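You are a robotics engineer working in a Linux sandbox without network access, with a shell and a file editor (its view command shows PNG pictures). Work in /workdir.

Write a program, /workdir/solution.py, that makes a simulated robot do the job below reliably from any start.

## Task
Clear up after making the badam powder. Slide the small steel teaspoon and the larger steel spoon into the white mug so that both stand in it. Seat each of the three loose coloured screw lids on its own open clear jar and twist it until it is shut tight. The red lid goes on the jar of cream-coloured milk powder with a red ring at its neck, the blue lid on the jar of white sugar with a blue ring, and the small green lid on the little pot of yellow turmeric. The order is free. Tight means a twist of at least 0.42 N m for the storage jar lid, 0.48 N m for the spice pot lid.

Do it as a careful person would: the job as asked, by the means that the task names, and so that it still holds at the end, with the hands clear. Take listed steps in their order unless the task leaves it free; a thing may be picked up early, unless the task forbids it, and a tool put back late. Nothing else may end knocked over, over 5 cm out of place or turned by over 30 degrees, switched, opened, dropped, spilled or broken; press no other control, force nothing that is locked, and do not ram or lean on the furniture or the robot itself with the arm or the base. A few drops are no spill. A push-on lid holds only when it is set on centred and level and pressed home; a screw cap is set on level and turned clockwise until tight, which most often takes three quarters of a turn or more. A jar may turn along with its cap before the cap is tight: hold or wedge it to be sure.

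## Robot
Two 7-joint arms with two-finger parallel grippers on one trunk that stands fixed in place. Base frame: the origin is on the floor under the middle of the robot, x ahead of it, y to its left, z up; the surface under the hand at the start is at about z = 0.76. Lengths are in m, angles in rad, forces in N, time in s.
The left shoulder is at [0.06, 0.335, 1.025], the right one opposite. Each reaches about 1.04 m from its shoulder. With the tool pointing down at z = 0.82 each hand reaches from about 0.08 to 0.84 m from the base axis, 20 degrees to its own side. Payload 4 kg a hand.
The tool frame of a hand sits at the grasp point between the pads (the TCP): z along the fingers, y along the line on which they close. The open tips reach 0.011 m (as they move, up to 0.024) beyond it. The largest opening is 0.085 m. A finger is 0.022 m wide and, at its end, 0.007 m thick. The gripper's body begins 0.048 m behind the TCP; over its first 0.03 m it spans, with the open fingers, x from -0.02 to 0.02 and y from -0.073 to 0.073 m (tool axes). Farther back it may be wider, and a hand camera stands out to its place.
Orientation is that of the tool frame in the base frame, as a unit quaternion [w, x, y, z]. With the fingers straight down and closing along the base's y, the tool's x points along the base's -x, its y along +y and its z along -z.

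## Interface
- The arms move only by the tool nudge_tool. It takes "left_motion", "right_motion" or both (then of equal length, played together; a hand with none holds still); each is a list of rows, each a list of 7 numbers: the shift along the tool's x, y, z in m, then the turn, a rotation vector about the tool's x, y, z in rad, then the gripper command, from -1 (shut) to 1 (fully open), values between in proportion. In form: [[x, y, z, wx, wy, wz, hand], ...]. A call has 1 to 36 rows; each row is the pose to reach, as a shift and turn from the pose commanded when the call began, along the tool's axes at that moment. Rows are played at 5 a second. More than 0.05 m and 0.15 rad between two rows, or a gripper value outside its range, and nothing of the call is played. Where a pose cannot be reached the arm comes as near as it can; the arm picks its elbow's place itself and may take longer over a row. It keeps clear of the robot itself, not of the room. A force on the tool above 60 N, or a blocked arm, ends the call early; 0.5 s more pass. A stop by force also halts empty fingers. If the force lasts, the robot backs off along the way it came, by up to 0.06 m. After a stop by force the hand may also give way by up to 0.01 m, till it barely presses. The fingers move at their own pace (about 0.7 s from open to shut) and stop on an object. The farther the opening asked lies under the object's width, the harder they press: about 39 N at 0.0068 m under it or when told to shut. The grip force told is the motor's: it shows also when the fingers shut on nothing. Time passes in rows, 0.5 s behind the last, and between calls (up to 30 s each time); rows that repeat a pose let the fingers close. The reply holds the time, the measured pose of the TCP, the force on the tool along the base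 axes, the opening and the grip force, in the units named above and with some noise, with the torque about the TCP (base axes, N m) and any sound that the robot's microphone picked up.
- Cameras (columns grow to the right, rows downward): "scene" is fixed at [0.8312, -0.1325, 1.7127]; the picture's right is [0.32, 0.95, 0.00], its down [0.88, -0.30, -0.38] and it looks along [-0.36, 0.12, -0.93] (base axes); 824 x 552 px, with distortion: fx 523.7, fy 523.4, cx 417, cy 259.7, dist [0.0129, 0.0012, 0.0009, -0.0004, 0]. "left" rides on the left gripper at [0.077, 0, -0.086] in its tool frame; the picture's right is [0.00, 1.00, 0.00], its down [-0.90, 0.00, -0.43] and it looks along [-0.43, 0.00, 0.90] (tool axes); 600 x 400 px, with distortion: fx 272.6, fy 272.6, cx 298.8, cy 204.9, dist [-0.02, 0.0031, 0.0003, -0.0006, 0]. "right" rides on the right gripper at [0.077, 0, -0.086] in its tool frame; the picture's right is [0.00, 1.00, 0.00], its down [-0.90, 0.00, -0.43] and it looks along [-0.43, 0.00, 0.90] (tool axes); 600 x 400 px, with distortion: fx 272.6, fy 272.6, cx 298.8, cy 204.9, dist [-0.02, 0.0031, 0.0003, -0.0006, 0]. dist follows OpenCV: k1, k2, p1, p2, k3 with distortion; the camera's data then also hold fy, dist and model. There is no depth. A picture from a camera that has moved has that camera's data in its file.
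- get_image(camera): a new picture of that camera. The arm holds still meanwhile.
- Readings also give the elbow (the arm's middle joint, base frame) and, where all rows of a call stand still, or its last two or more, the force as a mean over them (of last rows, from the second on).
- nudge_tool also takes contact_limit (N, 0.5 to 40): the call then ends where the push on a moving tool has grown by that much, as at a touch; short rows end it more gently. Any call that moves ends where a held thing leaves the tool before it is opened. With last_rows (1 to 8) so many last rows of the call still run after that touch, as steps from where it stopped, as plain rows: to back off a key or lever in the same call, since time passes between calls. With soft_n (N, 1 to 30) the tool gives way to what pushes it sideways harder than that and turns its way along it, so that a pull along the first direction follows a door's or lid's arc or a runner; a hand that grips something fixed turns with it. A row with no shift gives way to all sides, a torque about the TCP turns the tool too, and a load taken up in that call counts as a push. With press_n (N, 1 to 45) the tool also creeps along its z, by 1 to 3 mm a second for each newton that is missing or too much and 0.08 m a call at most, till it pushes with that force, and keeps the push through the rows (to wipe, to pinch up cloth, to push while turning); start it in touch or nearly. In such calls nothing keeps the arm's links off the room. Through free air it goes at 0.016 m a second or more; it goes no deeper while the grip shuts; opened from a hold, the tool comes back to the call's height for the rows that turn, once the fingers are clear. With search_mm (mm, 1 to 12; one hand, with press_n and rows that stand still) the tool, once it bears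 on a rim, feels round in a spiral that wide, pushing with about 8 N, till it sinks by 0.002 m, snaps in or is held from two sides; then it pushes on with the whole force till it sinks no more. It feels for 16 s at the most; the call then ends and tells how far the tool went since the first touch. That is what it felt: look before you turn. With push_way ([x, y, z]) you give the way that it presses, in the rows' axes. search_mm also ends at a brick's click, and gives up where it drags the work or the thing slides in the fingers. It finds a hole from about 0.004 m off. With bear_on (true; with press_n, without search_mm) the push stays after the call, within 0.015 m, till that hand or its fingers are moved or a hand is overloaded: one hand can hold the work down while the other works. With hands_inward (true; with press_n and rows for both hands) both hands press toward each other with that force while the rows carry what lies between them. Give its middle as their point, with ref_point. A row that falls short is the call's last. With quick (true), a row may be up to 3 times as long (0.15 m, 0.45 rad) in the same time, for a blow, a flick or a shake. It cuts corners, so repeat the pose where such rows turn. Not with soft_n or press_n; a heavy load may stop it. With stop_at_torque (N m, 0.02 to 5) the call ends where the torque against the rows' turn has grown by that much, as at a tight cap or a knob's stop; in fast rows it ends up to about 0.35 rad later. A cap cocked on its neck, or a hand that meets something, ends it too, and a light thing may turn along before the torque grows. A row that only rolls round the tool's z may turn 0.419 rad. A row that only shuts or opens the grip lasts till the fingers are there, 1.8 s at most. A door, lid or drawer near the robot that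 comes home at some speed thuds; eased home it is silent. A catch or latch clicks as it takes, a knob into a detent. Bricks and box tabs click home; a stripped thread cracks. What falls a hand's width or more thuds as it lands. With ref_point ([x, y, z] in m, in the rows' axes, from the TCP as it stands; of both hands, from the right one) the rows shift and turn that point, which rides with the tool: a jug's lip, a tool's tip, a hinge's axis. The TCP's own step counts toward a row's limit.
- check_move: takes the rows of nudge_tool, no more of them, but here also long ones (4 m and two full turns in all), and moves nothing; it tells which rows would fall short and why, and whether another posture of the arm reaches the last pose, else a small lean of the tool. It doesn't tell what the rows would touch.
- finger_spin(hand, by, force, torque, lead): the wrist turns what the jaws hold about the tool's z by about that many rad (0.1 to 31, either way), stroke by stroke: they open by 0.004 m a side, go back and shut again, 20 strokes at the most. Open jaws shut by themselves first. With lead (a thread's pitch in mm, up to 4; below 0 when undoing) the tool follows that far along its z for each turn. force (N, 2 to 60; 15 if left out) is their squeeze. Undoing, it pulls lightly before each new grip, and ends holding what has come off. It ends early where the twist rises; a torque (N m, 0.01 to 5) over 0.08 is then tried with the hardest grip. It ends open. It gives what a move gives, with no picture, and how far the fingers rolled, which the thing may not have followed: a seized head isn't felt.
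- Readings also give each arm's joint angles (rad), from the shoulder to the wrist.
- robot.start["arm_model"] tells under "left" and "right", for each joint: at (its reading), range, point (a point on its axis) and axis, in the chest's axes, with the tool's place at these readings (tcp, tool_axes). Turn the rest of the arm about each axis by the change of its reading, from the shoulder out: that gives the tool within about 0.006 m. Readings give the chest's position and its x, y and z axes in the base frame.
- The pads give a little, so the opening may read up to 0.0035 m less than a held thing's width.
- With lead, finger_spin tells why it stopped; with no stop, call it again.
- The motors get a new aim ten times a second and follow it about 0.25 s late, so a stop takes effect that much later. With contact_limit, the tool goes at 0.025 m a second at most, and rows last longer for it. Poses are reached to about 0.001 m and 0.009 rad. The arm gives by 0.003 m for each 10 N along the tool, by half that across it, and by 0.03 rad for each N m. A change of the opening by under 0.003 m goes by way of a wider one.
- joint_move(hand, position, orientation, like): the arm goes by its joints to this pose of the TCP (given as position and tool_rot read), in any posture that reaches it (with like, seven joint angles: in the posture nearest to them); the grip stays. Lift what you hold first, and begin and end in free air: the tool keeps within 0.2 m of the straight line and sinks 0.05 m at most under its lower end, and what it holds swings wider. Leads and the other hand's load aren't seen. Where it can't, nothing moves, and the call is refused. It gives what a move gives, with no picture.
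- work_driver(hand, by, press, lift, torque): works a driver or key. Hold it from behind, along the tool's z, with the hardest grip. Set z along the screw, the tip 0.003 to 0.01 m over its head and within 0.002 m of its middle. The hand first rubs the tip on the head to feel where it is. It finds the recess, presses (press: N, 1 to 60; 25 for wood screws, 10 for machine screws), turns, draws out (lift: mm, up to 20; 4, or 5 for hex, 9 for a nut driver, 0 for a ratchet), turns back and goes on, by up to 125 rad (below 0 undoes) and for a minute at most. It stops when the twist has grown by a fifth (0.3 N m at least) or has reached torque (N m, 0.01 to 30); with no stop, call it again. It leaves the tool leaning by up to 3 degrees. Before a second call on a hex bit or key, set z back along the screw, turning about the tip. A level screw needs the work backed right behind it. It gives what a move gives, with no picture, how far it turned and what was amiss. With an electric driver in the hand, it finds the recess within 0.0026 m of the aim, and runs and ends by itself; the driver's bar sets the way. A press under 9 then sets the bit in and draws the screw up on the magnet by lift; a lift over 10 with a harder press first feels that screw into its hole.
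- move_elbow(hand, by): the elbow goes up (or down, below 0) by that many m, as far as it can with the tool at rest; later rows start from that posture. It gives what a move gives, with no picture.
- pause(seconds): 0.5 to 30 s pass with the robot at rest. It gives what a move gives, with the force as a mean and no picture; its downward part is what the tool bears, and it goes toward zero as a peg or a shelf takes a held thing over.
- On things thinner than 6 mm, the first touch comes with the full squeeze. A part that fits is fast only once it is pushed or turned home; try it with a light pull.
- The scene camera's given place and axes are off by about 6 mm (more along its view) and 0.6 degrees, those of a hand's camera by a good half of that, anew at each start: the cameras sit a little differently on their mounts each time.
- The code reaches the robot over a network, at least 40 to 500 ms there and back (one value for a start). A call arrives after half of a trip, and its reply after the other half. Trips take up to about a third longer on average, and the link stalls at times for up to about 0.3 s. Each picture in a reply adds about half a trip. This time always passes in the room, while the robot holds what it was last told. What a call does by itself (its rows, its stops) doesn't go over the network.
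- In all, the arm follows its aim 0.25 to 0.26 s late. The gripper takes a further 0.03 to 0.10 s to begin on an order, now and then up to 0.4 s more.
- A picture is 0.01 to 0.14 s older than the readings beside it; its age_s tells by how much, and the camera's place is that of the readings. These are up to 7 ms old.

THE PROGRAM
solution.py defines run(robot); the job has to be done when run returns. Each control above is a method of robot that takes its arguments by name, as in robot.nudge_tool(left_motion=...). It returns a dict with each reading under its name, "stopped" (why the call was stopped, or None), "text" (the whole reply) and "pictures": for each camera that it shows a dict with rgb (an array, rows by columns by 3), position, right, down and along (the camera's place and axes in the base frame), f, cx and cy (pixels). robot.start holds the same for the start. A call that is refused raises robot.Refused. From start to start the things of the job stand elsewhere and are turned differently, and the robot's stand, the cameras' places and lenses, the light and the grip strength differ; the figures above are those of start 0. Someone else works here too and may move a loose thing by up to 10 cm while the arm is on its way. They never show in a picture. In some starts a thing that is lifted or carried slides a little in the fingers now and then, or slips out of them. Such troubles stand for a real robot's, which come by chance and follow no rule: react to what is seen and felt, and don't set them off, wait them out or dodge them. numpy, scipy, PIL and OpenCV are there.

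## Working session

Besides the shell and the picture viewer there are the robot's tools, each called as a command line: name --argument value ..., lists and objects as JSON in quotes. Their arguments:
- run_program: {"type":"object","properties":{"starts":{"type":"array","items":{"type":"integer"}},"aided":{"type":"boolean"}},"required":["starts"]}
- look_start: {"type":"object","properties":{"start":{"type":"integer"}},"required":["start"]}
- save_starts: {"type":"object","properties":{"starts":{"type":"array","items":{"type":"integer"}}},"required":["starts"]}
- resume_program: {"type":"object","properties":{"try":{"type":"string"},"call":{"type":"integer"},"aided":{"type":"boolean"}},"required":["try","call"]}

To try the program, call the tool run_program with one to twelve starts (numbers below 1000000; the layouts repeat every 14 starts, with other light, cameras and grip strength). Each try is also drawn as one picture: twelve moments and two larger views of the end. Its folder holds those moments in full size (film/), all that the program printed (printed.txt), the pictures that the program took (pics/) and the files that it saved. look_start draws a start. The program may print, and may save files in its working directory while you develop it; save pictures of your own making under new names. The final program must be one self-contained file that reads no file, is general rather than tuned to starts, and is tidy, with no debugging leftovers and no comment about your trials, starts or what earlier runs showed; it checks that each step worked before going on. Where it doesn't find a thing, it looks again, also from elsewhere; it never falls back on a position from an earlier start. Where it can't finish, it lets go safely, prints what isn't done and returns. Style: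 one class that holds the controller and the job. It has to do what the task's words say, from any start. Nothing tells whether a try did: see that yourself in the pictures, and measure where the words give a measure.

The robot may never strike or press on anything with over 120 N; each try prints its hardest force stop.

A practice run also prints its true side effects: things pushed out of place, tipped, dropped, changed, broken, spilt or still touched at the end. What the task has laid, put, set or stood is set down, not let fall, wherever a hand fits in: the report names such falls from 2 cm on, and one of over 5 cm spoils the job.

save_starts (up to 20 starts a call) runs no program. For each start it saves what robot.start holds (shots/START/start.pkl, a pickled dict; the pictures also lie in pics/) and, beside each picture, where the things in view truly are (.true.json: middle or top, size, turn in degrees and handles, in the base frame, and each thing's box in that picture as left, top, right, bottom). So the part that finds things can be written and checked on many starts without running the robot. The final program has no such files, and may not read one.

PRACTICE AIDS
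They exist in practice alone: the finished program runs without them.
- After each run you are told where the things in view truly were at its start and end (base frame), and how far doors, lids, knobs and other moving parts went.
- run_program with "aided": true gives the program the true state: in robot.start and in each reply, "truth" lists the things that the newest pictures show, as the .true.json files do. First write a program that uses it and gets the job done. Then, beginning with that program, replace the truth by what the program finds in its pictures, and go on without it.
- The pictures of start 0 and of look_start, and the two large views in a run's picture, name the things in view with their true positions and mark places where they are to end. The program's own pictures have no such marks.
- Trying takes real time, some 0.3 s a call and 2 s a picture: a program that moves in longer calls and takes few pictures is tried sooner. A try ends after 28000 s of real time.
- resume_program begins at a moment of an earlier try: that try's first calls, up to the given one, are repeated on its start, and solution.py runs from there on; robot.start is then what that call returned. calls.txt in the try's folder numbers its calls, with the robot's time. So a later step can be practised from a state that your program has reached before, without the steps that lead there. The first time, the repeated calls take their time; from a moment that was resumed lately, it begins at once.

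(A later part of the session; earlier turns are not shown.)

```bash
cd /workdir; python3 dev/summ.py 027; cat dev/logged.py; cat dev/seg.sh
```

```text
===== 027_start113 cpu 40.848098245
  red    maxT [0.51, 0.56, 0.64] rel 99 jarturn 0 lid [0.72, 0.05, 0.879] t0
  blue   maxT [0.38, 0.53, 0.58] rel 137 jarturn 6 lid [0.724, 0.25, 0.879] t0
  green  maxT [0.52, 0.53, 0.63] rel 264 jarturn -9 lid [0.69, -0.111, 0.844] t0
===== 027_start120 cpu 48.634250196
  red    maxT [0.48, 0.54, 0.58] rel 102 jarturn 2 lid [0.617, 0.006, 0.879] t0
  blue   maxT [0.54, 0.63, 0.64] rel 95 jarturn 7 lid [0.628, 0.201, 0.879] t0
    [196] 377.1 joint r p=[0.5502 0.1151 1.0071] y=1.28 pi=0.44 o=0.0003 g=18.9  dq=0.70 | spoon [0.441, 0.172, 0.769] y-82.0 t0 in[ -81. -120.  226.] | mug [0.838, 0.169, 0.767] y152.0 t0 STOP stopped (right hand): the held thing left the tool; the commanded pose
    PRINT Setback: the right arm stopped on its way: stopped (right hand): the held thing left the tool; the commanded pose is now the measured one.
  green  maxT [0.46, 0.55, 0.65] rel 212 jarturn -15 lid [0.563, -0.165, 0.844] t0
===== 027_start121 cpu 51.292208522
  red    maxT [0.53, 0.56, 0.62] rel 101 jarturn -3 lid [0.669, -0.044, 0.879] t0
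  blue   maxT [0.55, 0.58, 0.59] rel 100 jarturn 2 lid [0.677, 0.15, 0.879] t0
    [181] 368.8 joint l p=[0.5271 0.0378 1.0067] y=1.74 pi=0.03 o=0.0 g=17.9  dq=2.30 | teaspoon [0.543, -0.015, 0.768] y-108.0 t171 in[-63.   7. 237.] | mug [0.809, 0.028, 0.767] y-121.0 t0 STOP stopped (left hand): the held thing left the tool; the commanded pos
    PRINT Setback: the left arm stopped on its way: stopped (left hand): the held thing left the tool; the commanded pose is now the measured one.
  green  maxT [0.55, 0.57, 0.59] rel 139 jarturn -6 lid [0.726, -0.216, 0.844] t0
===== 027_start125 cpu 42.228240634
  red    maxT [0.52, 0.56, 0.66] rel 102 jarturn -3 lid [0.666, -0.045, 0.879] t0
  blue   maxT [0.38, 0.39, 0.58] rel 100 jarturn 0 lid [0.683, 0.153, 0.879] t0
  green  maxT [0.5, 0.55, 0.65] rel 139 jarturn -6 lid [0.747, -0.228, 0.844] t0
===== 027_start126 cpu 57.591870507
  red    maxT [0.52, 0.56, 0.62] rel 101 jarturn 3 lid [0.668, 0.006, 0.879] t0
  blue   maxT [0.55, 0.56, 0.58] rel 100 jarturn 5 lid [0.675, 0.201, 0.879] t0
    [193] 446.9 nudge r p=[ 0.5027 -0.0985  0.7965] y=-1.52 pi=0.00 o=0.0 g=35.5  | teaspoon [0.491, -0.05, 0.767] y104.0 t13 in[-49.   9.  29.] | mug [0.878, 0.071, 0.767] y170.0 t0 STOP stopped in row 3 (right hand): the held thing left the tool; the commanded p
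    PRINT Setback: the right hand stopped short: stopped in row 3 (right hand): the held thing left the tool; the commanded pose is now the measured one.
  green  maxT [0.49, 0.59, 0.61] rel 218 jarturn -3 lid [0.648, -0.18, 0.844] t0
    [295] 671.2 joint l p=[ 0.5284 -0.0862  1.0058] y=-1.23 pi=0.05 o=0.0 g=35.9  dq=1.23 | teaspoon [0.479, -0.035, 0.769] y-129.0 t27 in[-78.  31. 233.] | mug [0.878, 0.071, 0.767] y170.0 t0 STOP stopped (left hand): the held thing left the tool; the commanded p
    PRINT Setback: the left arm stopped on its way: stopped (left hand): the held thing left the tool; the commanded pose is now the measured one.
===== 027_start128 cpu 40.265944317
  red    maxT [0.44, 0.52, 0.6] rel 102 jarturn 7 lid [0.618, -0.041, 0.879] t0
  blue   maxT [0.52, 0.64, 0.64] rel 98 jarturn 4 lid [0.632, 0.156, 0.879] t0
  green  maxT [0.45, 0.58, 0.67] rel 23 jarturn -2 lid [0.679, -0.216, 0.844] t0
===== 027_start129 cpu 49.497979951
  red    maxT [0.46, 0.56, 0.63] rel 100 jarturn -6 lid [0.616, 0.005, 0.879] t0
  blue   maxT [0.56, 0.58, 0.6] rel 100 jarturn 4 lid [0.628, 0.201, 0.879] t0
    [198] 436.5 joint l p=[0.598  0.2863 1.0162] y=0.44 pi=0.45 o=0.0 g=18.1  dq=0.86 | spoon [0.496, 0.406, 0.769] y-128.0 t4 in[-146. -150.  205.] | mug [0.862, 0.039, 0.767] y120.0 t0 STOP stopped (left hand): the held thing left the tool; the commanded pose is
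    PRINT Setback: the left arm stopped on its way: stopped (left hand): the held thing left the tool; the commanded pose is now the measured one.
  green  maxT [0.45, 0.57, 0.68] rel 64 jarturn -2 lid [0.59, -0.143, 0.844] t0
===== 027_start130 cpu 42.185545388
  red    maxT [0.5, 0.53, 0.57] rel 98 jarturn -1 lid [0.67, 0.005, 0.879] t0
  blue   maxT [0.55, 0.58, 0.65] rel 99 jarturn 8 lid [0.677, 0.201, 0.879] t0
  green  maxT [0.52, 0.6, 0.64] rel 141 jarturn -3 lid [0.608, -0.149, 0.844] t0
===== 027_start131 cpu 42.740103931
  red    maxT [0.34, 0.55, 0.61] rel 104 jarturn -8 lid [0.666, 0.01, 0.879] t0
  blue   maxT [0.55, 0.57, 0.59] rel 100 jarturn 1 lid [0.683, 0.206, 0.879] t0
  green  maxT [0.53, 0.56, 0.6] rel 22 jarturn -6 lid [0.74, -0.178, 0.844] t0
===== 027_start132 cpu 39.87430141
  red    maxT [0.54, 0.55, 0.57] rel 103 jarturn 0 lid [0.617, 0.006, 0.879] t0
  blue   maxT [0.55, 0.59, 0.59] rel 98 jarturn 4 lid [0.628, 0.202, 0.879] t0
  green  maxT [0.43, 0.56, 0.67] rel 210 jarturn -3 lid [0.561, -0.166, 0.844] t0
===== 027_start133 cpu 70.26038074
  red    maxT [0.55, 0.55, 0.58] rel 92 jarturn -3 lid [0.67, 0.045, 0.879] t0
  blue   maxT [0.54, 0.56, 0.64] rel 99 jarturn 4 lid [0.679, 0.257, 0.879] t0
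    [199] 428.2 nudge l p=[0.483  0.0342 0.94  ] y=-1.29 pi=0.01 o=0.0 g=22.6  | teaspoon [0.474, 0.076, 0.767] y113.0 t5 in[-44.  -2. 173.] | mug [0.906, 0.189, 0.767] y154.0 t0 STOP stopped in row 7 (left hand): the held thing left the tool; the commanded pose i
    PRINT Setback: the left hand stopped short: stopped in row 7 (left hand): the held thing left the tool; the commanded pose is now the measured one.
  green  maxT [0.45, 0.57, 0.63] rel 346 jarturn -2 lid [0.664, -0.127, 0.844] t0
    [310] 660.5 joint l p=[0.4897 0.0314 1.0113] y=-1.18 pi=0.00 o=0.0002 g=22.9  dq=1.10 | teaspoon [0.485, -0.061, 0.767] y-96.0 t18 in[ 83.  40. 244.] | mug [0.906, 0.189, 0.767] y154.0 t0 STOP stopped (left hand): the held thing left the tool; the commanded po
    PRINT Setback: the left arm stopped on its way: stopped (left hand): the held thing left the tool; the commanded pose is now the measured one.
    [332] 709.9 joint l p=[0.6719 0.0989 1.    ] y=0.39 pi=0.49 o=0.0004 g=22.4  dq=1.01 | teaspoon [0.61, 0.119, 0.768] y-91.0 t173 in[-154.  -41.  181.] | mug [0.906, 0.189, 0.767] y154.0 t0 STOP stopped (left hand): the held thing left the tool; the commanded p
    PRINT Setback: the left arm stopped on its way: stopped (left hand): the held thing left the tool; the commanded pose is now the measured one.
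    PRINT Setback: the fingers missed the teaspoon.
===== 027_start140 cpu 52.374502469
  red    maxT [0.46, 0.51, 0.61] rel 102 jarturn -1 lid [0.668, 0.004, 0.879] t0
  blue   maxT [0.51, 0.56, 0.63] rel 99 jarturn 0 lid [0.682, 0.205, 0.879] t0
    [186] 413.3 nudge r p=[ 0.4999 -0.096   0.7938] y=-1.55 pi=0.00 o=0.0001 g=33.5  | teaspoon [0.484, -0.049, 0.767] y106.0 t13 in[-47.  15.  27.] | mug [0.878, 0.071, 0.767] y170.0 t0 STOP stopped in row 3 (right hand): the held thing left the tool; the command
    PRINT Setback: the right hand stopped short: stopped in row 3 (right hand): the held thing left the tool; the commanded pose is now the measured one.
  green  maxT [0.57, 0.61, 0.68] rel 217 jarturn -5 lid [0.646, -0.179, 0.844] t0


import pickle, builtins, time
np.set_printoptions(precision=4, suppress=True, linewidth=200)
_f = open('dbg.txt', 'w')
def dbg(*a):
    _f.write(' '.join(map(str, a)) + '\n'); _f.flush()
def print(*a):
    dbg('PRINT', *a); builtins.print(*a)

class Logged(ClearUp):
    def __init__(self, robot):
        self.n = 0; self.npic = 0; self.log = []; self.true = {}; self.focus = []; self.tag = ''
        super().__init__(robot); self.take_truth(robot.start)
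    def take_truth(self, r):
        T = r.get('truth') or []
        for kind, nm in (('storage jar', 'jar'), ('storage jar lid', 'lid')):
            L = sorted([t for t in T if t['name'] == kind and 'centre' in t], key=lambda t: t['centre'][1])
            for t in L:
                known = [c for c in ('red', 'blue') if f'{c} {nm}' in self.true]
                c = None
                if len(L) == 2: c = ('red', 'blue')[L.index(t)]
                elif len(known) == 2: c = min(known, key=lambda c: np.linalg.norm(np.array(self.true[f'{c} {nm}']['centre']) - t['centre']))
                else: c = 'red' if t['centre'][1] < 0.1 else 'blue'
                self.true[f'{c} {nm}'] = t
        for t in T:
            n = {'spice pot': 'green jar', 'spice pot lid': 'green lid', 'spoon': 'spoon', 'teaspoon': 'teaspoon'}.get(t['name'])
            if n and 'centre' in t: self.true[n] = t
            if t['name'] == 'mug' and 'top' in t: self.true['mug'] = dict(t, centre=t['top'], tilt=0)
    def command(self, name, **k):
        try:
            stopped = super().command(name, **k)
        except RuntimeError as e:
            dbg('REFUSED', name, e); raise
        self.n += 1; r = self.state; self.take_truth(r)
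        h = k.get('hand') or ('left' if 'left_motion' in k else 'right')
        p = np.array(r[h + '_position']); R = self.measured(h)[1]
        yaw = np.arctan2(R[0, 1], -R[1, 1]); pitch = np.arctan2(R[2, 0], -R[2, 2])
        ex = {a: b for a, b in k.items() if a in ('contact_limit', 'press_n', 'stop_at_torque')}
        line = f"[{self.n}] {r['clock']:.1f} {name[:5]} {h[0]} p={p} y={yaw:.2f} pi={pitch:.2f} F={r[h+'_wrist_force']} T={r[h+'_wrist_torque']} o={r[h+'_opening']} g={r[h+'_grasp_force']} {ex or ''}"
        o = OTHER[h]
        if o in self.way_in: line += f" oF={r[o+'_wrist_force']} oT={r[o+'_wrist_torque'][2]} oo={r[o+'_opening']}"
        if name == 'joint_move': line += f" dq={np.abs(np.array(k['like'])-self.joints(h)).max():.2f}"
        for n in self.focus:
            t = self.true.get(n)
            if t: line += f" | {n} {t['centre']} y{t['yaw']} t{t['tilt']}" + (f" in{((np.array(t['centre'])-p)@R*1000).round(0)}" if h in self.load and 'jar' not in n and n != 'mug' else '')
        if stopped: line += ' stop' if 'asked' in stopped else ' STOP ' + stopped[:140]
        snd = [l for l in r['text'].split('\n') if 'sound' in l.lower() or 'heard' in l.lower()]
        dbg(line, *snd)
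        self.log.append((self.n, name, {a: b for a, b in k.items() if 'motion' not in a}, {a: b for a, b in r.items() if a != 'pictures'}))
        return stopped
    def look(self, cam):
        class R:
            def get_image(_, camera):
                r = real.get_image(camera=camera); self.take_truth(r); return r
        real = self.robot; self.robot = R()
        try: v = super().look(cam)
        finally: self.robot = real
        self.n += 1; self.npic += 1
        dbg(f'[{self.n}] picture {cam}')
        self.log.append((self.n, 'get_image', dict(camera=cam), dict(true=dict(self.true), state={a: b for a, b in self.state.items() if a not in ('pictures', 'truth')}, place=dict(self.place), mount=self.mount[cam].copy(), capped=set(self.capped))))
        return v
    def err(self, n, p):
        t = self.true.get(n.replace('jar', 'lid') if n.split()[0] in self.capped else n) or self.true.get(n.replace('ring', 'jar').replace('top', 'lid'))
        if p is None: return 'NONE'
        if not t: return f'{p}'
        return f"{((p[:2] - t['centre'][:2]) * 1000).round(1)}" + (f" a{np.degrees(wrap(p[2] - np.radians(t['yaw']))):.0f}" if n in SPOONS else '')
    def spot(self, view, name, middle, reach, whole=False):
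        SC.clear(); p = super().spot(view, name, middle, reach, whole)
        dbg('     spot', name, reach, 'err', self.err(name, p), 'scores', np.round(SC, 2)); return p
    def find_held_lid(self, hand, colour, pitch):
        SC.clear(); on, p = super().find_held_lid(hand, colour, pitch); pos, ax = self.measured(hand); t = self.true.get(colour + ' lid')
        dbg('     held', (on * 1000).round(1), round(p, 3), np.round(SC, 2), 'top', pos + ax @ on, 'err', t and ((pos + ax @ on - t['centre'] - UP * 0.0075) * 1000).round(1)); return on, p
    def calibrate_hand(self, hand):
        super().calibrate_hand(hand); n = self.calibrated[hand]; dbg('     mount', hand, (self.mount[hand] * 1000).round(1), n, self.err(n, self.place[n]))
    def close_jar(self, c):
        self.focus = [c + ' lid', c + ' jar']; dbg('=== jar', c); super().close_jar(c); dbg('=== DONE', c)
    def stand_spoon(self, n):
        self.focus = [n, 'mug']; dbg('=== spoon', n); super().stand_spoon(n); dbg('=== DONE', n)
    def mug_mouth(self):
        s = super().mug_mouth(); last = getattr(self, 'last_shade', None)
        dbg('     darker', s and last and np.mean(s.shade < 0.85 * last.shade)); self.last_shade = s; return s
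    def lay_aside(self, n):
        dbg('--- aside', n); super().lay_aside(n); dbg('--- laid', self.err(n, self.place[n]))
    def reach_for(self, *a, **k):
        p = super().reach_for(*a, **k); dbg('     plan', {a: np.round(b, 3) for a, b in vars(p).items() if a in ('yaw', 'pitch', 'sweep', 'lean', 'askew', 'along', 'gap', 'cost')}, p.hand); return p
    def work(self):
        try: super().work()
        finally: pickle.dump(self.log, open('log.pkl', 'wb')); dbg('cpu', time.process_time())
SC = []
def _wrapf(f, i):
    def g(*a, **k):
        r = f(*a, **k); SC.append(float(r[i])); return r
    return g
_mc = match_circle
def match_circle(*a):
    r = _mc(*a); SC.append(float(r[0][0])); return r
match_spoon, fit_circle = _wrapf(match_spoon, 0), _wrapf(fit_circle, 1)

def run(robot):
    Logged(robot).work()
#!/bin/bash
# usage: seg.sh run 'start regex' 'end regex' [width]
awk "/$2/{f=1} f{print} /$3/{if(f)exit}" /workdir/runs/$1/dbg.txt | sed -E "s/np.float64//g; s/, /,/g; s/ T=\[[^,]*,[^,]*,/ T=[/; s/nudge/n/; s/(red|blue|green) (lid|jar) \[/[/g; s/'contact_limit': /cl/; s/'stop_at_torque': /st/; s/'press_n': /pn/; s/\.0 t/ t/g; s/ +/ /g; s/([^0-9])0\./\1./g; s/ oo=[.0-9]*//" | cut -c1-${4:-200}
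```

```bash
cd /workdir/dev; cat carries.py; python3 carries.py 027
```

```text
import sys,re,glob,numpy as np
rows=[]
for d in sorted(sum([glob.glob(f'/workdir/runs/{r}_start*') for r in sys.argv[1:]], [])):
    L=[l for l in open(d+'/dbg.txt') if re.match(r'\[\d+\] [\d.]+ ',l) or l.startswith('===')]
    cur=None; prev=None
    for l in L:
        m=re.match(r'\[(\d+)\] ([\d.]+) (\w+) (\w) p=\[([^\]]*)\] y=(\S+) pi=(\S+).* o=(\S+) g=(\S+) .*?\| ([a-z ]+) \[([^\]]*)\] y(\S+) t(\S+)( in\[([^\]]*)\])?',l)
        if m and m.group(14):
            o=float(m.group(8))
            if not cur:
                cur=dict(run=d.split('/')[-1],n=int(m.group(1)),name=m.group(10),t0=float(prev.group(2)),o0=float(prev.group(8)),g0=float(prev.group(9)),roll=float(prev.group(13)),z0=float(prev.group(5).split()[2]),ev='',inn=m.group(15)); rows.append(cur)
            cur['t1']=float(m.group(2))
            if not cur['ev'] and o<cur['o0']-0.003:
                cur['ev']=('DROP' if o<0.001 or 'left the tool' in l else 'turn')+f" [{m.group(1)}] {m.group(3)} +{float(prev.group(2))-cur['t0']:.0f}..{cur['t1']-cur['t0']:.0f}s z={m.group(5).split()[2]} pi={m.group(7)}"
        else: cur=None
        if m: prev=m
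for name in ('teaspoon','spoon','lid'):
    R=[r for r in rows if r['name'].split()[-1]==name]; print('==',name,len(R),'time',round(sum(r['t1']-r['t0'] for r in R)))
    for r in R:
        if r['ev'] or (name!='lid' and 8<r['roll']<172): print('  ',r['run'],r['n'],f"o={r['o0']} g={r['g0']} roll={r['roll']} z={r['z0']} in[{r['inn']}] dur {r['t1']-r['t0']:.0f}",r['ev'])
    print('   g of clean', np.percentile([r['g0'] for r in R if not r['ev']],[0,10,25,50,75,100]))
== teaspoon 23 time 305
   027_start121 179 o=0.0089 g=15.1 roll=14.0 z=0.7841 in[-50.  -0.  15.] dur 6 DROP [181] joint +4..6s z=1.0067 pi=0.03
   027_start126 173 o=0.0064 g=21.9 roll=19.0 z=0.7858 in[-3. -1. 20.] dur 20 
   027_start126 193 o=0.009 g=28.7 roll=18.0 z=0.7842 in[-49.   9.  29.] dur 2 DROP [193] nudge +0..2s z=0.7965 pi=0.00
   027_start126 293 o=0.0095 g=29.2 roll=5.0 z=0.7842 in[-48.  -0.  17.] dur 6 DROP [295] joint +4..6s z=1.0058 pi=0.05
   027_start126 314 o=0.0038 g=13.8 roll=59.0 z=0.789 in[-47.   1.  20.] dur 19 
   027_start133 198 o=0.0093 g=16.8 roll=0.0 z=0.7842 in[-50.  -1.  17.] dur 4 DROP [199] nudge +2..4s z=0.94 pi=0.01
   027_start133 308 o=0.0091 g=18.5 roll=7.0 z=0.7843 in[-49.   1.  18.] dur 5 DROP [310] joint +4..5s z=1.0113 pi=0.00
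   027_start133 330 o=0.009 g=20.0 roll=18.0 z=0.7843 in[-48.   0.  19.] dur 8 DROP [332] joint +4..8s z=1. pi=0.49
   027_start140 166 o=0.0066 g=31.1 roll=19.0 z=0.7857 in[-3. -1. 20.] dur 19 
   027_start140 186 o=0.0094 g=42.0 roll=18.0 z=0.7843 in[-47.  15.  27.] dur 1 DROP [186] nudge +0..1s z=0.7938 pi=0.00
   027_start140 288 o=0.009 g=26.7 roll=16.0 z=0.7846 in[-50.   1.  16.] dur 17 turn [288] nudge +0..1s z=0.7985 pi=0.00
   g of clean [13.8  15.44 17.65 18.6  22.15 31.1 ]
== spoon 15 time 247
   027_start120 194 o=0.0114 g=22.7 roll=0.0 z=0.7844 in[-45.   0.  16.] dur 6 DROP [196] joint +3..6s z=1.0071 pi=0.44
   027_start126 213 o=0.0112 g=42.5 roll=17.0 z=0.7843 in[-48.   4.  14.] dur 18 turn [213] nudge +0..2s z=0.7971 pi=0.00
   027_start129 196 o=0.0067 g=31.9 roll=17.0 z=0.7844 in[20.  2. 15.] dur 7 DROP [198] joint +4..7s z=1.0162 pi=0.45
   g of clean [13.7   15.72  21.375 26.2   29.65  39.3  ]
== lid 36 time 624
   g of clean [21.5  22.15 25.   28.05 38.2  43.9 ]
```

```bash
cd /workdir; dev/seg.sh 027_start140 '=== spoon teaspoon' 'Setback' 230 | grep -v picture | head -60
```

```text
=== spoon teaspoon
 spot mug .13 err [ .7 -.8] scores [1. 1.]
 darker None
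--- aside teaspoon
[153] 341.6 joint r p=[ .5849 -.0232 1.009 ] y=-2.06 pi=-.20 F=[-.8,-.4,-.5] T=[.0] o=.0852 g=.0 dq=.03 | teaspoon [.587,-.018,.767] y-84 t0 | mug [.878,.071,.767] y170 t0
[154] 342.9 n r p=[ .5854 -.023 .9532] y=-2.07 pi=-.20 F=[.1,.2,.4] T=[.02] o=.0852 g=.1 | teaspoon [.587,-.018,.767] y-84 t0 | mug [.878,.071,.767] y170 t0
 spot teaspoon .13 err [. 2.] a1 scores [.47 .44]
[156] 345.4 n r p=[ .5858 -.0225 .8948] y=-2.07 pi=-.20 F=[-.6,-.5,-.1] T=[.01] o=.0852 g=.1 | teaspoon [.587,-.018,.767] y-84 t0 | mug [.878,.071,.767] y170 t0
 spot teaspoon .13 err [. 2.] a0 scores [.59 .51]
 plan {'cost': (3.86),'along': (.074),'lean': (-.2),'askew': (2.542),'gap': (.01)} right
[158] 347.8 n r p=[ .5854 -.0223 .8953] y=-2.07 pi=-.20 F=[.0,-.5,.0] T=[.01] o=.0404 g=.0 | teaspoon [.587,-.018,.767] y-84 t0 | mug [.878,.071,.767] y170 t0
[159] 349.7 n r p=[ .5854 -.024 .8055] y=-2.07 pi=-.20 F=[.1,-.2,.6] T=[.02] o=.0404 g=.0 | teaspoon [.587,-.018,.767] y-84 t0 | mug [.878,.071,.767] y170 t0
[160] 351.6 n r p=[ .5849 -.0241 .7843] y=-2.07 pi=-.20 F=[.2,-.1,.5] T=[.01] o=.0404 g=.0 {cl2} | teaspoon [.587,-.018,.767] y-84 t0 | mug [.878,.071,.767] y170 t0 stop
[161] 352.5 n r p=[ .5856 -.0244 .7858] y=-2.07 pi=-.20 F=[.9,-1.3,2.9] T=[.0] o=.0161 g=.0 | teaspoon [.589,-.018,.767] y-94 t18 | mug [.878,.071,.767] y170 t0
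[162] 354.8 n r p=[ .5837 -.0224 .786 ] y=-2.07 pi=-.20 F=[-2.7,1.0,3.6] T=[.0] o=.0115 g=.4 | teaspoon [.588,-.017,.767] y-107 t18 | mug [.878,.071,.767] y170 t0
[163] 360.5 n r p=[ .5846 -.0226 .7858] y=-2.07 pi=-.20 F=[-1.1,.1,4.3] T=[-.02] o=.0073 g=.1 | teaspoon [.589,-.017,.767] y-113 t18 | mug [.878,.071,.767] y170 t0
[164] 361.6 n r p=[ .5854 -.0234 .7857] y=-2.07 pi=-.20 F=[.4,1.0,3.3] T=[.05] o=.0066 g=30.7 | teaspoon [.589,-.018,.767] y-115 t19 | mug [.878,.071,.767] y170 t0
[165] 362.5 n r p=[ .5854 -.0235 .7857] y=-2.07 pi=-.20 F=[-.1,.0,4.3] T=[.01] o=.0066 g=31.1 | teaspoon [.589,-.018,.767] y-115 t19 | mug [.878,.071,.767] y170 t0
[166] 363.8 n r p=[ .5855 -.0234 .7987] y=-2.08 pi=-.20 F=[-.3,.2,-.4] T=[.01] o=.0066 g=30.8 | teaspoon [.59,-.018,.78] y-116 t20 in[-3. -1. 20.] | mug [.878,.071,.767] y170 t0
[167] 366.1 n r p=[ .5846 -.0241 1.0096] y=-2.07 pi=-.20 F=[-.5,.0,-.5] T=[.01] o=.0066 g=31.1 | teaspoon [.588,-.019,.991] y-116 t20 in[-2. -1. 19.] | mug [.878,.071,.767] y170 t0
[168] 376.9 joint r p=[ .5001 -.0415 1.0103] y=1.57 pi=-.20 F=[.4,.4,.0] T=[.03] o=.0066 g=31.3 dq=.04 | teaspoon [.499,-.048,.992] y92 t21 in[-3. -1. 19.] | mug [.878,.071,.767] y170 t0
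[169] 378.8 n r p=[ .5013 -.0395 .8345] y=1.57 pi=-.20 F=[1.3,.3,.5] T=[.0] o=.0066 g=31.0 | teaspoon [.501,-.046,.816] y93 t20 in[-3. -. 19.] | mug [.878,.071,.767] y170 t0
[170] 381.8 n r p=[ .5009 -.04 .786 ] y=1.57 pi=-.20 F=[-1.1,-1.0,.2] T=[-.03] o=.0066 g=30.7 {cl4} | teaspoon [.5,-.047,.767] y93 t20 in[-3. -1. 20.] | mug [.878,.071,.767] y170 t0 stop
[171] 383.2 n r p=[ .501 -.04 .7859] y=1.57 pi=-.20 F=[-.3,-.2,-.2] T=[-.03] o=.0267 g=.0 | teaspoon [.5,-.047,.767] y93 t18 | mug [.878,.071,.767] y170 t0
[172] 385.5 n r p=[ .4998 -.042 1.0107] y=1.57 pi=-.20 F=[.0,-.1,.8] T=[-.04] o=.0267 g=.0 | teaspoon [.5,-.047,.767] y93 t18 | mug [.878,.071,.767] y170 t0
--- laid [ . -3.] a-3
[173] 395.1 joint r p=[ .5002 -.0998 1.01 ] y=-1.57 pi=.00 F=[.6,-.3,.2] T=[.0] o=.0267 g=.1 dq=.03 | teaspoon [.5,-.047,.767] y93 t18 | mug [.878,.071,.767] y170 t0
[174] 396.9 n r p=[ .5001 -.1002 .9506] y=-1.57 pi=-.00 F=[.2,-.5,.3] T=[.0] o=.085 g=.0 | teaspoon [.5,-.047,.767] y93 t18 | mug [.878,.071,.767] y170 t0
 spot teaspoon .13 err [1. .] a-1 scores [.61 .55]
[176] 399.3 n r p=[ .4996 -.1015 .8918] y=-1.57 pi=-.00 F=[-.3,.3,.0] T=[.02] o=.085 g=.1 | teaspoon [.5,-.047,.767] y93 t18 | mug [.878,.071,.767] y170 t0
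 spot teaspoon .13 err [. 1.] a-2 scores [.56 .53]
 plan {'cost': (.0),'along': (.02),'lean': (.0),'askew': (.0),'gap': (.04)} right
[178] 401.7 n r p=[ .4997 -.1015 .8919] y=-1.57 pi=-.00 F=[-.6,.2,.3] T=[.02] o=.0322 g=.0 | teaspoon [.5,-.047,.767] y93 t18 | mug [.878,.071,.767] y170 t0
[179] 403.6 n r p=[ .5005 -.0964 .8025] y=-1.56 pi=.00 F=[-.4,-.2,-.1] T=[.02] o=.0322 g=.1 | teaspoon [.5,-.047,.767] y93 t18 | mug [.878,.071,.767] y170 t0
[180] 405.5 n r p=[ .5004 -.097 .7836] y=-1.56 pi=.00 F=[-.1,-.2,.4] T=[-.06] o=.0322 g=.1 {cl2} | teaspoon [.5,-.047,.767] y93 t18 | mug [.878,.071,.767] y170 t0 stop
[181] 406.9 n r p=[ .5012 -.0968 .7843] y=-1.56 pi=.00 F=[.6,-1.3,2.7] T=[.02] o=.0171 g=.0 | teaspoon [.5,-.047,.767] y93 t18 | mug [.878,.071,.767] y170 t0
[182] 408.0 n r p=[ .4994 -.0963 .7843] y=-1.55 pi=.00 F=[-1.3,-1.1,3.8] T=[.03] o=.0123 g=1.0 | teaspoon [.5,-.047,.767] y92 t18 | mug [.878,.071,.767] y170 t0
[183] 408.9 n r p=[ .4992 -.0961 .7842] y=-1.55 pi=.00 F=[-1.7,.7,4.0] T=[.01] o=.0094 g=2.4 | teaspoon [.499,-.046,.767] y91 t17 | mug [.878,.071,.767] y170 t0
[184] 410.5 n r p=[ .4999 -.0961 .7843] y=-1.55 pi=-.00 F=[-.3,.0,3.6] T=[.0] o=.0094 g=23.4 | teaspoon [.499,-.046,.767] y92 t18 | mug [.878,.071,.767] y170 t0
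[185] 411.9 n r p=[ .5 -.0961 .7843] y=-1.55 pi=.00 F=[-.8,-.8,3.7] T=[.01] o=.0094 g=42.0 | teaspoon [.5,-.046,.767] y92 t18 | mug [.878,.071,.767] y170 t0
[186] 413.3 n r p=[ .4999 -.096 .7938] y=-1.55 pi=.00 F=[.8,.5,.2] T=[.01] o=.0001 g=33.5 | teaspoon [.484,-.049,.767] y106 t13 in[-47. 15. 27.] | mug [.878,.071,.767] y170 t0 STOP stopped in row 3 (right hand): the held thing lef
PRINT Setback: the right hand stopped short: stopped in row 3 (right hand): the held thing left the tool; the commanded pose is now the measured one.
```

```bash
cd /workdir/dev; python3 carries.py 022 023 025 026 027 | cut -c1-170
```

```text
== teaspoon 80 time 1211
   022_start12 209 o=0.0095 g=18.5 roll=18.0 z=0.7842 in[-50.  -1.  17.] dur 15 turn [214] nudge +10..15s z=0.8828 pi=1.15
   022_start13 118 o=0.0094 g=21.0 roll=0.0 z=0.7842 in[-47.  -0.  17.] dur 7 DROP [120] joint +4..7s z=0.9998 pi=0.16
   022_start13 284 o=0.0088 g=18.7 roll=176.0 z=0.7842 in[-51.  -0.  16.] dur 3 DROP [285] nudge +1..3s z=0.9407 pi=-0.01
   023_start104 153 o=0.0091 g=15.1 roll=18.0 z=0.7844 in[-50.  -1.  17.] dur 16 turn [158] nudge +10..16s z=0.8849 pi=1.28
   023_start106 171 o=0.0093 g=27.0 roll=7.0 z=0.7842 in[-48.  -0.  17.] dur 15 turn [176] nudge +10..15s z=0.8805 pi=1.15
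   023_start110 200 o=0.0093 g=33.5 roll=19.0 z=0.7843 in[-51.   1.  18.] dur 16 turn [200] nudge +0..1s z=0.7981 pi=0.00
   025_start104 164 o=0.0093 g=22.0 roll=17.0 z=0.7843 in[-50.  -1.  18.] dur 3 DROP [165] nudge +1..3s z=0.9018 pi=0.01
   025_start108 186 o=0.0092 g=20.2 roll=17.0 z=0.7841 in[-52.  -1.  17.] dur 21 
   025_start112 143 o=0.0089 g=16.0 roll=15.0 z=0.7848 in[-49.  -0.  15.] dur 2 DROP [144] nudge +1..2s z=0.8569 pi=-0.01
   025_start117 168 o=0.0094 g=33.7 roll=0.0 z=0.7842 in[-51.  -0.  17.] dur 3 DROP [169] nudge +1..3s z=0.9405 pi=0.00
   025_start117 280 o=0.0093 g=22.3 roll=17.0 z=0.7844 in[-51.   0.  18.] dur 6 DROP [282] joint +3..6s z=0.9956 pi=0.43
   026_start120 166 o=0.0094 g=16.4 roll=2.0 z=0.784 in[-49.   0.  17.] dur 7 DROP [168] joint +4..7s z=1.0246 pi=0.78
   026_start124 180 o=0.0091 g=25.9 roll=5.0 z=0.7843 in[-48.  -0.  17.] dur 17 turn [185] nudge +11..17s z=0.8812 pi=1.15
   026_start126 204 o=0.0089 g=28.9 roll=17.0 z=0.7846 in[-47.  -0.  16.] dur 16 turn [204] nudge +0..2s z=0.7967 pi=-0.01
   026_start126 309 o=0.0093 g=33.2 roll=19.0 z=0.7844 in[-48.   2.  19.] dur 6 turn [309] nudge +0..2s z=0.7962 pi=-0.00
   026_start126 352 o=0.0093 g=28.9 roll=5.0 z=0.7843 in[-47.   0.  17.] dur 4 DROP [353] nudge +2..4s z=0.9556 pi=-0.00
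   026_start126 398 o=0.0095 g=30.4 roll=4.0 z=0.784 in[-45.   0.  31.] dur 2 DROP [398] nudge +0..2s z=0.7976 pi=0.00
   026_start126 464 o=0.0092 g=30.6 roll=5.0 z=0.7843 in[-49.  -0.  17.] dur 20 DROP [470] nudge +18..20s z=0.9813 pi=1.27
   027_start121 179 o=0.0089 g=15.1 roll=14.0 z=0.7841 in[-50.  -0.  15.] dur 6 DROP [181] joint +4..6s z=1.0067 pi=0.03
   027_start126 173 o=0.0064 g=21.9 roll=19.0 z=0.7858 in[-3. -1. 20.] dur 20 
   027_start126 193 o=0.009 g=28.7 roll=18.0 z=0.7842 in[-49.   9.  29.] dur 2 DROP [193] nudge +0..2s z=0.7965 pi=0.00
   027_start126 293 o=0.0095 g=29.2 roll=5.0 z=0.7842 in[-48.  -0.  17.] dur 6 DROP [295] joint +4..6s z=1.0058 pi=0.05
   027_start126 314 o=0.0038 g=13.8 roll=59.0 z=0.789 in[-47.   1.  20.] dur 19 
   027_start133 198 o=0.0093 g=16.8 roll=0.0 z=0.7842 in[-50.  -1.  17.] dur 4 DROP [199] nudge +2..4s z=0.94 pi=0.01
   027_start133 308 o=0.0091 g=18.5 roll=7.0 z=0.7843 in[-49.   1.  18.] dur 5 DROP [310] joint +4..5s z=1.0113 pi=0.00
   027_start133 330 o=0.009 g=20.0 roll=18.0 z=0.7843 in[-48.   0.  19.] dur 8 DROP [332] joint +4..8s z=1. pi=0.49
   027_start140 166 o=0.0066 g=31.1 roll=19.0 z=0.7857 in[-3. -1. 20.] dur 19 
   027_start140 186 o=0.0094 g=42.0 roll=18.0 z=0.7843 in[-47.  15.  27.] dur 1 DROP [186] nudge +0..1s z=0.7938 pi=0.00
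   027_start140 288 o=0.009 g=26.7 roll=16.0 z=0.7846 in[-50.   1.  16.] dur 17 turn [288] nudge +0..1s z=0.7985 pi=0.00
   g of clean [13.   14.68 17.75 22.   26.15 42.5 ]
== spoon 69 time 1312
   022_start5 278 o=0.0116 g=29.1 roll=15.0 z=0.7844 in[-51.  -3.  11.] dur 16 turn [278] nudge +0..1s z=0.7976 pi=0.00
   022_start6 232 o=0.0117 g=39.1 roll=1.0 z=0.7842 in[-47.   0.  16.] dur 7 DROP [234] joint +4..7s z=1.0166 pi=0.48
   022_start6 385 o=0.0116 g=42.5 roll=17.0 z=0.7842 in[-55.  -0.  15.] dur 17 turn [387] joint +4..9s z=1.0517 pi=0.80
   023_start101 214 o=0.0111 g=25.3 roll=17.0 z=0.7842 in[-48.   0.  15.] dur 20 turn [216] joint +4..10s z=1.0444 pi=0.80
   023_start103 217 o=0.0114 g=20.4 roll=17.0 z=0.7841 in[-49.   1.  15.] dur 15 
   023_start104 217 o=0.0108 g=14.6 roll=14.0 z=0.7843 in[-46.   0.  15.] dur 17 
   025_start103 196 o=0.0112 g=21.1 roll=26.0 z=0.7844 in[-50.   3.  12.] dur 16 turn [196] nudge +0..1s z=0.7972 pi=0.00
   025_start113 281 o=0.0112 g=25.7 roll=14.0 z=0.7841 in[-45.   1.  15.] dur 69 turn [282] nudge +1..4s z=1.0105 pi=-0.00
   025_start113 322 o=0.0114 g=24.4 roll=14.0 z=0.7841 in[-51.  -0.  15.] dur 33 turn [331] nudge +27..33s z=0.9091 pi=1.28
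   025_start117 299 o=0.0112 g=32.3 roll=17.0 z=0.7843 in[-47.   5.  13.] dur 15 turn [299] nudge +0..1s z=0.7983 pi=0.00
   026_start113 225 o=0.0111 g=25.6 roll=14.0 z=0.7843 in[-47.  -1.  16.] dur 30 turn [227] joint +4..11s z=1.0444 pi=0.80
   026_start126 330 o=0.0118 g=43.3 roll=4.0 z=0.7842 in[-48.  -1.  15.] dur 4 DROP [331] nudge +2..4s z=0.954 pi=0.01
   026_start126 374 o=0.0111 g=27.9 roll=17.0 z=0.7841 in[-48.  -0.  16.] dur 16 turn [375] nudge +2..4s z=1.0094 pi=0.00
   026_start126 418 o=0.0108 g=43.9 roll=13.0 z=0.7843 in[-37.   0.  15.] dur 26 
   026_start126 493 o=0.0108 g=43.8 roll=14.0 z=0.7842 in[-39.  -0.  15.] dur 27 turn [498] joint +11..15s z=1.0098 pi=0.00
   027_start120 194 o=0.0114 g=22.7 roll=0.0 z=0.7844 in[-45.   0.  16.] dur 6 DROP [196] joint +3..6s z=1.0071 pi=0.44
   027_start126 213 o=0.0112 g=42.5 roll=17.0 z=0.7843 in[-48.   4.  14.] dur 18 turn [213] nudge +0..2s z=0.7971 pi=0.00
   027_start129 196 o=0.0067 g=31.9 roll=17.0 z=0.7844 in[20.  2. 15.] dur 7 DROP [198] joint +4..7s z=1.0162 pi=0.45
   g of clean [13.1   19.67  22.625 27.2   34.45  44.1  ]
== lid 194 time 3272
   022_start13 37 o=0.0814 g=31.4 roll=0.0 z=0.7744 in[  7.  24. 156.] dur 3 DROP [37] nudge +0..3s z=0.9226 pi=0.00
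   023_start110 246 o=0.05 g=33.3 roll=0.0 z=0.7832 in[  27. -111.  172.] dur 3 DROP [246] nudge +0..3s z=0.9304 pi=0.20
   g of clean [21.1   22.02  25.2   30.25  37.225 44.   ]
```

```bash
cd /workdir/dev; cat slides.py; python3 slides.py 022 023 025 026 027 | cut -c1-170 | head -120
```

```text
import sys, re, glob, numpy as np
for d in sorted(sum([glob.glob(f'/workdir/runs/{r}_start*') for r in sys.argv[1:]], [])):
    prev = None; out = []
    for l in open(d + '/dbg.txt'):
        if l.startswith('==='): prev = None
        m = re.match(r'\[(\d+)\] ([\d.]+) (\w+) \w p=\[([^\]]*)\].*?\| ([a-z ]+) \[([^\]]*)\] y(\S+) t(\S+) in\[([^\]]*)\]', l)
        if not m:
            if l.startswith('[') and 'picture' not in l: prev = None
            continue
        v = np.array(m.group(9).split(), float); t = float(m.group(2))
        if prev is None: t0 = t
        elif np.linalg.norm(v - prev) > 3.5: out.append(f"   [{m.group(1)}] {m.group(5)} +{tp-t0:.0f}..{t-t0:.0f}s z={m.group(4).split()[2]} {prev}->{v} t{m.group(8)}")
        prev = v; tp = t
    moved = [l.strip() for l in open(d + '/dbg.txt') if 'plan {' in l]
    print(d.split('/')[-1], len(moved)); print('\n'.join(out)) if out else None
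022_start1 5
   [211] spoon +10..13s z=1.0212 [-47.   0.  16.]->[-47.   0.  20.] t77
022_start10 5
   [174] teaspoon +15..20s z=0.8861 [-51.   0.  17.]->[-50.  -1.  12.] t66
   [196] spoon +0..2s z=1.0097 [-46.  -0.  16.]->[-45.   0.  20.] t5
022_start11 5
   [107] blue lid +4..7s z=0.918 [-0.  0.  8.]->[-1.  0.  4.] t13
   [207] spoon +11..17s z=0.9058 [-48.  -0.  19.]->[-47.  -0.  15.] t72
022_start12 6
   [214] teaspoon +8..14s z=0.8828 [-49.  -0.  17.]->[-47.  -0.  11.] t95
022_start13 8
   [120] teaspoon +2..6s z=0.9998 [-47.  -0.  17.]->[-62. -42. 225.] t176
   [161] green lid +1..3s z=0.9304 [ 0.  0. 14.]->[-0. -0. 10.] t0
   [285] teaspoon +0..2s z=0.9407 [-51.  -0.  16.]->[-34.  -6. 173.] t176
   [313] teaspoon +22..27s z=0.8821 [-49.   0.  16.]->[-43.  -0.  17.] t102
022_start14 6
022_start2 5
022_start5 6
022_start6 8
   [106] blue lid +4..6s z=0.9168 [-1. -0.  6.]->[-1. -0. -0.] t13
   [108] blue lid +8..12s z=0.8954 [-1. -0. -0.]->[-1.  0. -6.] t1
   [234] spoon +2..6s z=1.0166 [-47.  -1.  15.]->[-185.   73.  183.] t4
   [387] spoon +2..7s z=1.0517 [-55.  -0.  15.]->[-55.   4.  25.] t98
022_start7 5
   [210] spoon +11..14s z=1.0215 [-48.  -1.  20.]->[-46.   0.  23.] t79
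   [211] spoon +14..20s z=0.9071 [-46.   0.  23.]->[-46.  -0.  19.] t75
022_start8 5
022_start9 5
023_start100 5
023_start101 6
   [216] spoon +3..8s z=1.0444 [-48.   0.  15.]->[-50.   4.  18.] t98
   [219] spoon +12..18s z=0.9108 [-52.   3.  18.]->[-52.   4.  12.] t99
023_start102 5
   [126] blue lid +4..6s z=0.919 [1. 0. 7.]->[1. 0. 3.] t13
   [127] blue lid +6..10s z=0.897 [1. 0. 3.]->[ 1.  0. -3.] t1
   [202] teaspoon +9..15s z=0.8859 [-51.   0.  18.]->[-51.  -1.  14.] t68
   [223] spoon +0..2s z=1.012 [-46.   1.  15.]->[-45.  -0.  20.] t5
   [226] spoon +11..14s z=1.0189 [-45.  -0.  21.]->[-39.  -0.  23.] t80
023_start103 6
023_start104 12
   [158] teaspoon +9..14s z=0.8849 [-50.  -0.  18.]->[-51.   3.  20.] t104
023_start105 5
023_start106 6
023_start107 5
   [180] teaspoon +13..19s z=0.8831 [-50.  -0.  18.]->[-49.   0.  13.] t62
023_start108 4
023_start109 5
023_start110 7
023_start111 5
025_start103 5
025_start104 6
   [165] teaspoon +0..2s z=0.9018 [-50.  -1.  18.]->[-41. -60. 134.] t178
   [267] teaspoon +0..2s z=1.01 [-57.   0.  16.]->[-55.  -0.  19.] t174
025_start108 7
025_start110 5
025_start112 9
   [144] teaspoon +0..1s z=0.8569 [-49.  -0.  15.]->[-47. -20.  90.] t176
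025_start113 7
   [184] teaspoon +11..17s z=0.8781 [-47.   1.  18.]->[-46.  -0.  13.] t62
   [282] spoon +0..2s z=1.0105 [-45.   1.  15.]->[-44.  -3.  31.] t90
   [303] spoon +57..67s z=0.7888 [-43.  -4.  33.]->[-45.  -4.  14.] t87
   [331] spoon +26..32s z=0.9091 [-52.  -0.  15.]->[-49.  -3.  13.] t97
025_start114 5
025_start115 5
   [199] spoon +12..18s z=0.8985 [-47.  -0.  15.]->[-46.   0.   8.] t66
025_start116 5
   [101] blue lid +0..3s z=0.9192 [-1. -0.  6.]->[-1. -0.  2.] t1
   [194] spoon +2..11s z=1.0445 [-46.   0.  16.]->[-45.  -0.  23.] t53
025_start117 9
   [169] teaspoon +0..2s z=0.9405 [-51.  -0.  17.]->[-45.  -0. 173.] t13
   [282] teaspoon +2..5s z=0.9956 [-51.  -0.  18.]->[-217.   39.  154.] t176
   [326] teaspoon +2..10s z=1.0275 [-61.  -0.  16.]->[-60.  -0.  21.] t127
025_start118 5
   [208] spoon +2..7s z=1.0446 [-48.  -2.  16.]->[-47.  -0.  20.] t50
025_start119 5
   [195] spoon +11..14s z=1.0218 [-50.   0.  22.]->[-44.  -0.  24.] t81
026_start113 7
   [227] spoon +2..10s z=1.0444 [-47.  -1.  15.]->[-47.  -4.  29.] t97
   [231] spoon +18..28s z=0.7884 [-47.  -3.  29.]->[-47.  -3.  15.] t87
026_start114 5
026_start115 5
026_start118 5
026_start120 5
   [168] teaspoon +2..6s z=1.0246 [-49.  -0.  17.]->[-108.   60.  256.] t18
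   [187] spoon +0..2s z=1.0103 [-46.   1.  16.]->[-47.   1.  20.] t5
   [190] spoon +12..14s z=1.0202 [-46.  -0.  23.]->[-44.  -1.  26.] t83
026_start121 11
   [135] teaspoon +13..19s z=0.8804 [-48.  -0.  18.]->[-47.  -0.  11.] t59
   [168] spoon +13..18s z=0.8987 [-48.   1.  15.]->[-47.   0.  11.] t61
026_start122 5
   [185] teaspoon +14..20s z=0.8829 [-48.  -0.  18.]->[-47.  -0.  13.] t68
   [210] spoon +2..11s z=1.0444 [-47.  -1.  16.]->[-45.   0.  23.] t53
026_start123 6
026_start124 5
026_start125 11
026_start126 16
   [243] green lid +2..6s z=0.8871 [-0.  0. 16.]->[-0.  0.  9.] t20
   [310] teaspoon +0..3s z=0.94 [-48.   2.  19.]->[-88.  21. 173.] t5
   [311] teaspoon +3..4s z=1.009 [-88.  21. 173.]->[-88.  23. 242.] t5
   [331] spoon +0..2s z=0.954 [-48.  -1.  15.]->[-38.  -3. 185.] t0
   [353] teaspoon +0..2s z=0.9556 [-47.   0.  17.]->[-94. -37. 188.] t1
   [375] spoon +0..2s z=1.0094 [-48.  -0.  16.]->[-31.   2.  55.] t96
   [378] spoon +5..15s z=0.7925 [-31.   2.  56.]->[-48.   4.  17.] t90
   [470] teaspoon +16..18s z=0.9813 [-49.  -0.  17.]->[-150.  -16.   35.] t117
   [498] spoon +9..14s z=1.0098 [-39.   0.  16.]->[-39.  -4.  17.] t88
   [500] spoon +15..25s z=0.786 [-38.  -3.  18.]->[-39.  -4.  12.] t88
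026_start127 5
027_start113 5
   [185] teaspoon +11..17s z=0.8819 [-50.  -0.  17.]->[-49.  -0.  13.] t62
027_start120 6
   [171] teaspoon +9..14s z=0.8809 [-49.   0.  17.]->[-49.  -0.  11.] t59
   [196] spoon +2..5s z=1.0071 [-44.   1.  15.]->[ -81. -120.  226.] t0
027_start121 6
   [181] teaspoon +2..4s z=1.0067 [-49.  -0.  14.]->[-63.   7. 237.] t171
   [205] spoon +12..18s z=0.9032 [-49.   1.  16.]->[-49.   1.  12.] t64
   [290] teaspoon +12..17s z=0.891 [-59.   0.  16.]->[-59.   1.   9.] t118
027_start125 5
027_start126 8
   [295] teaspoon +2..4s z=1.0058 [-48.  -0.  17.]->[-78.  31. 233.] t27
027_start128 5
```

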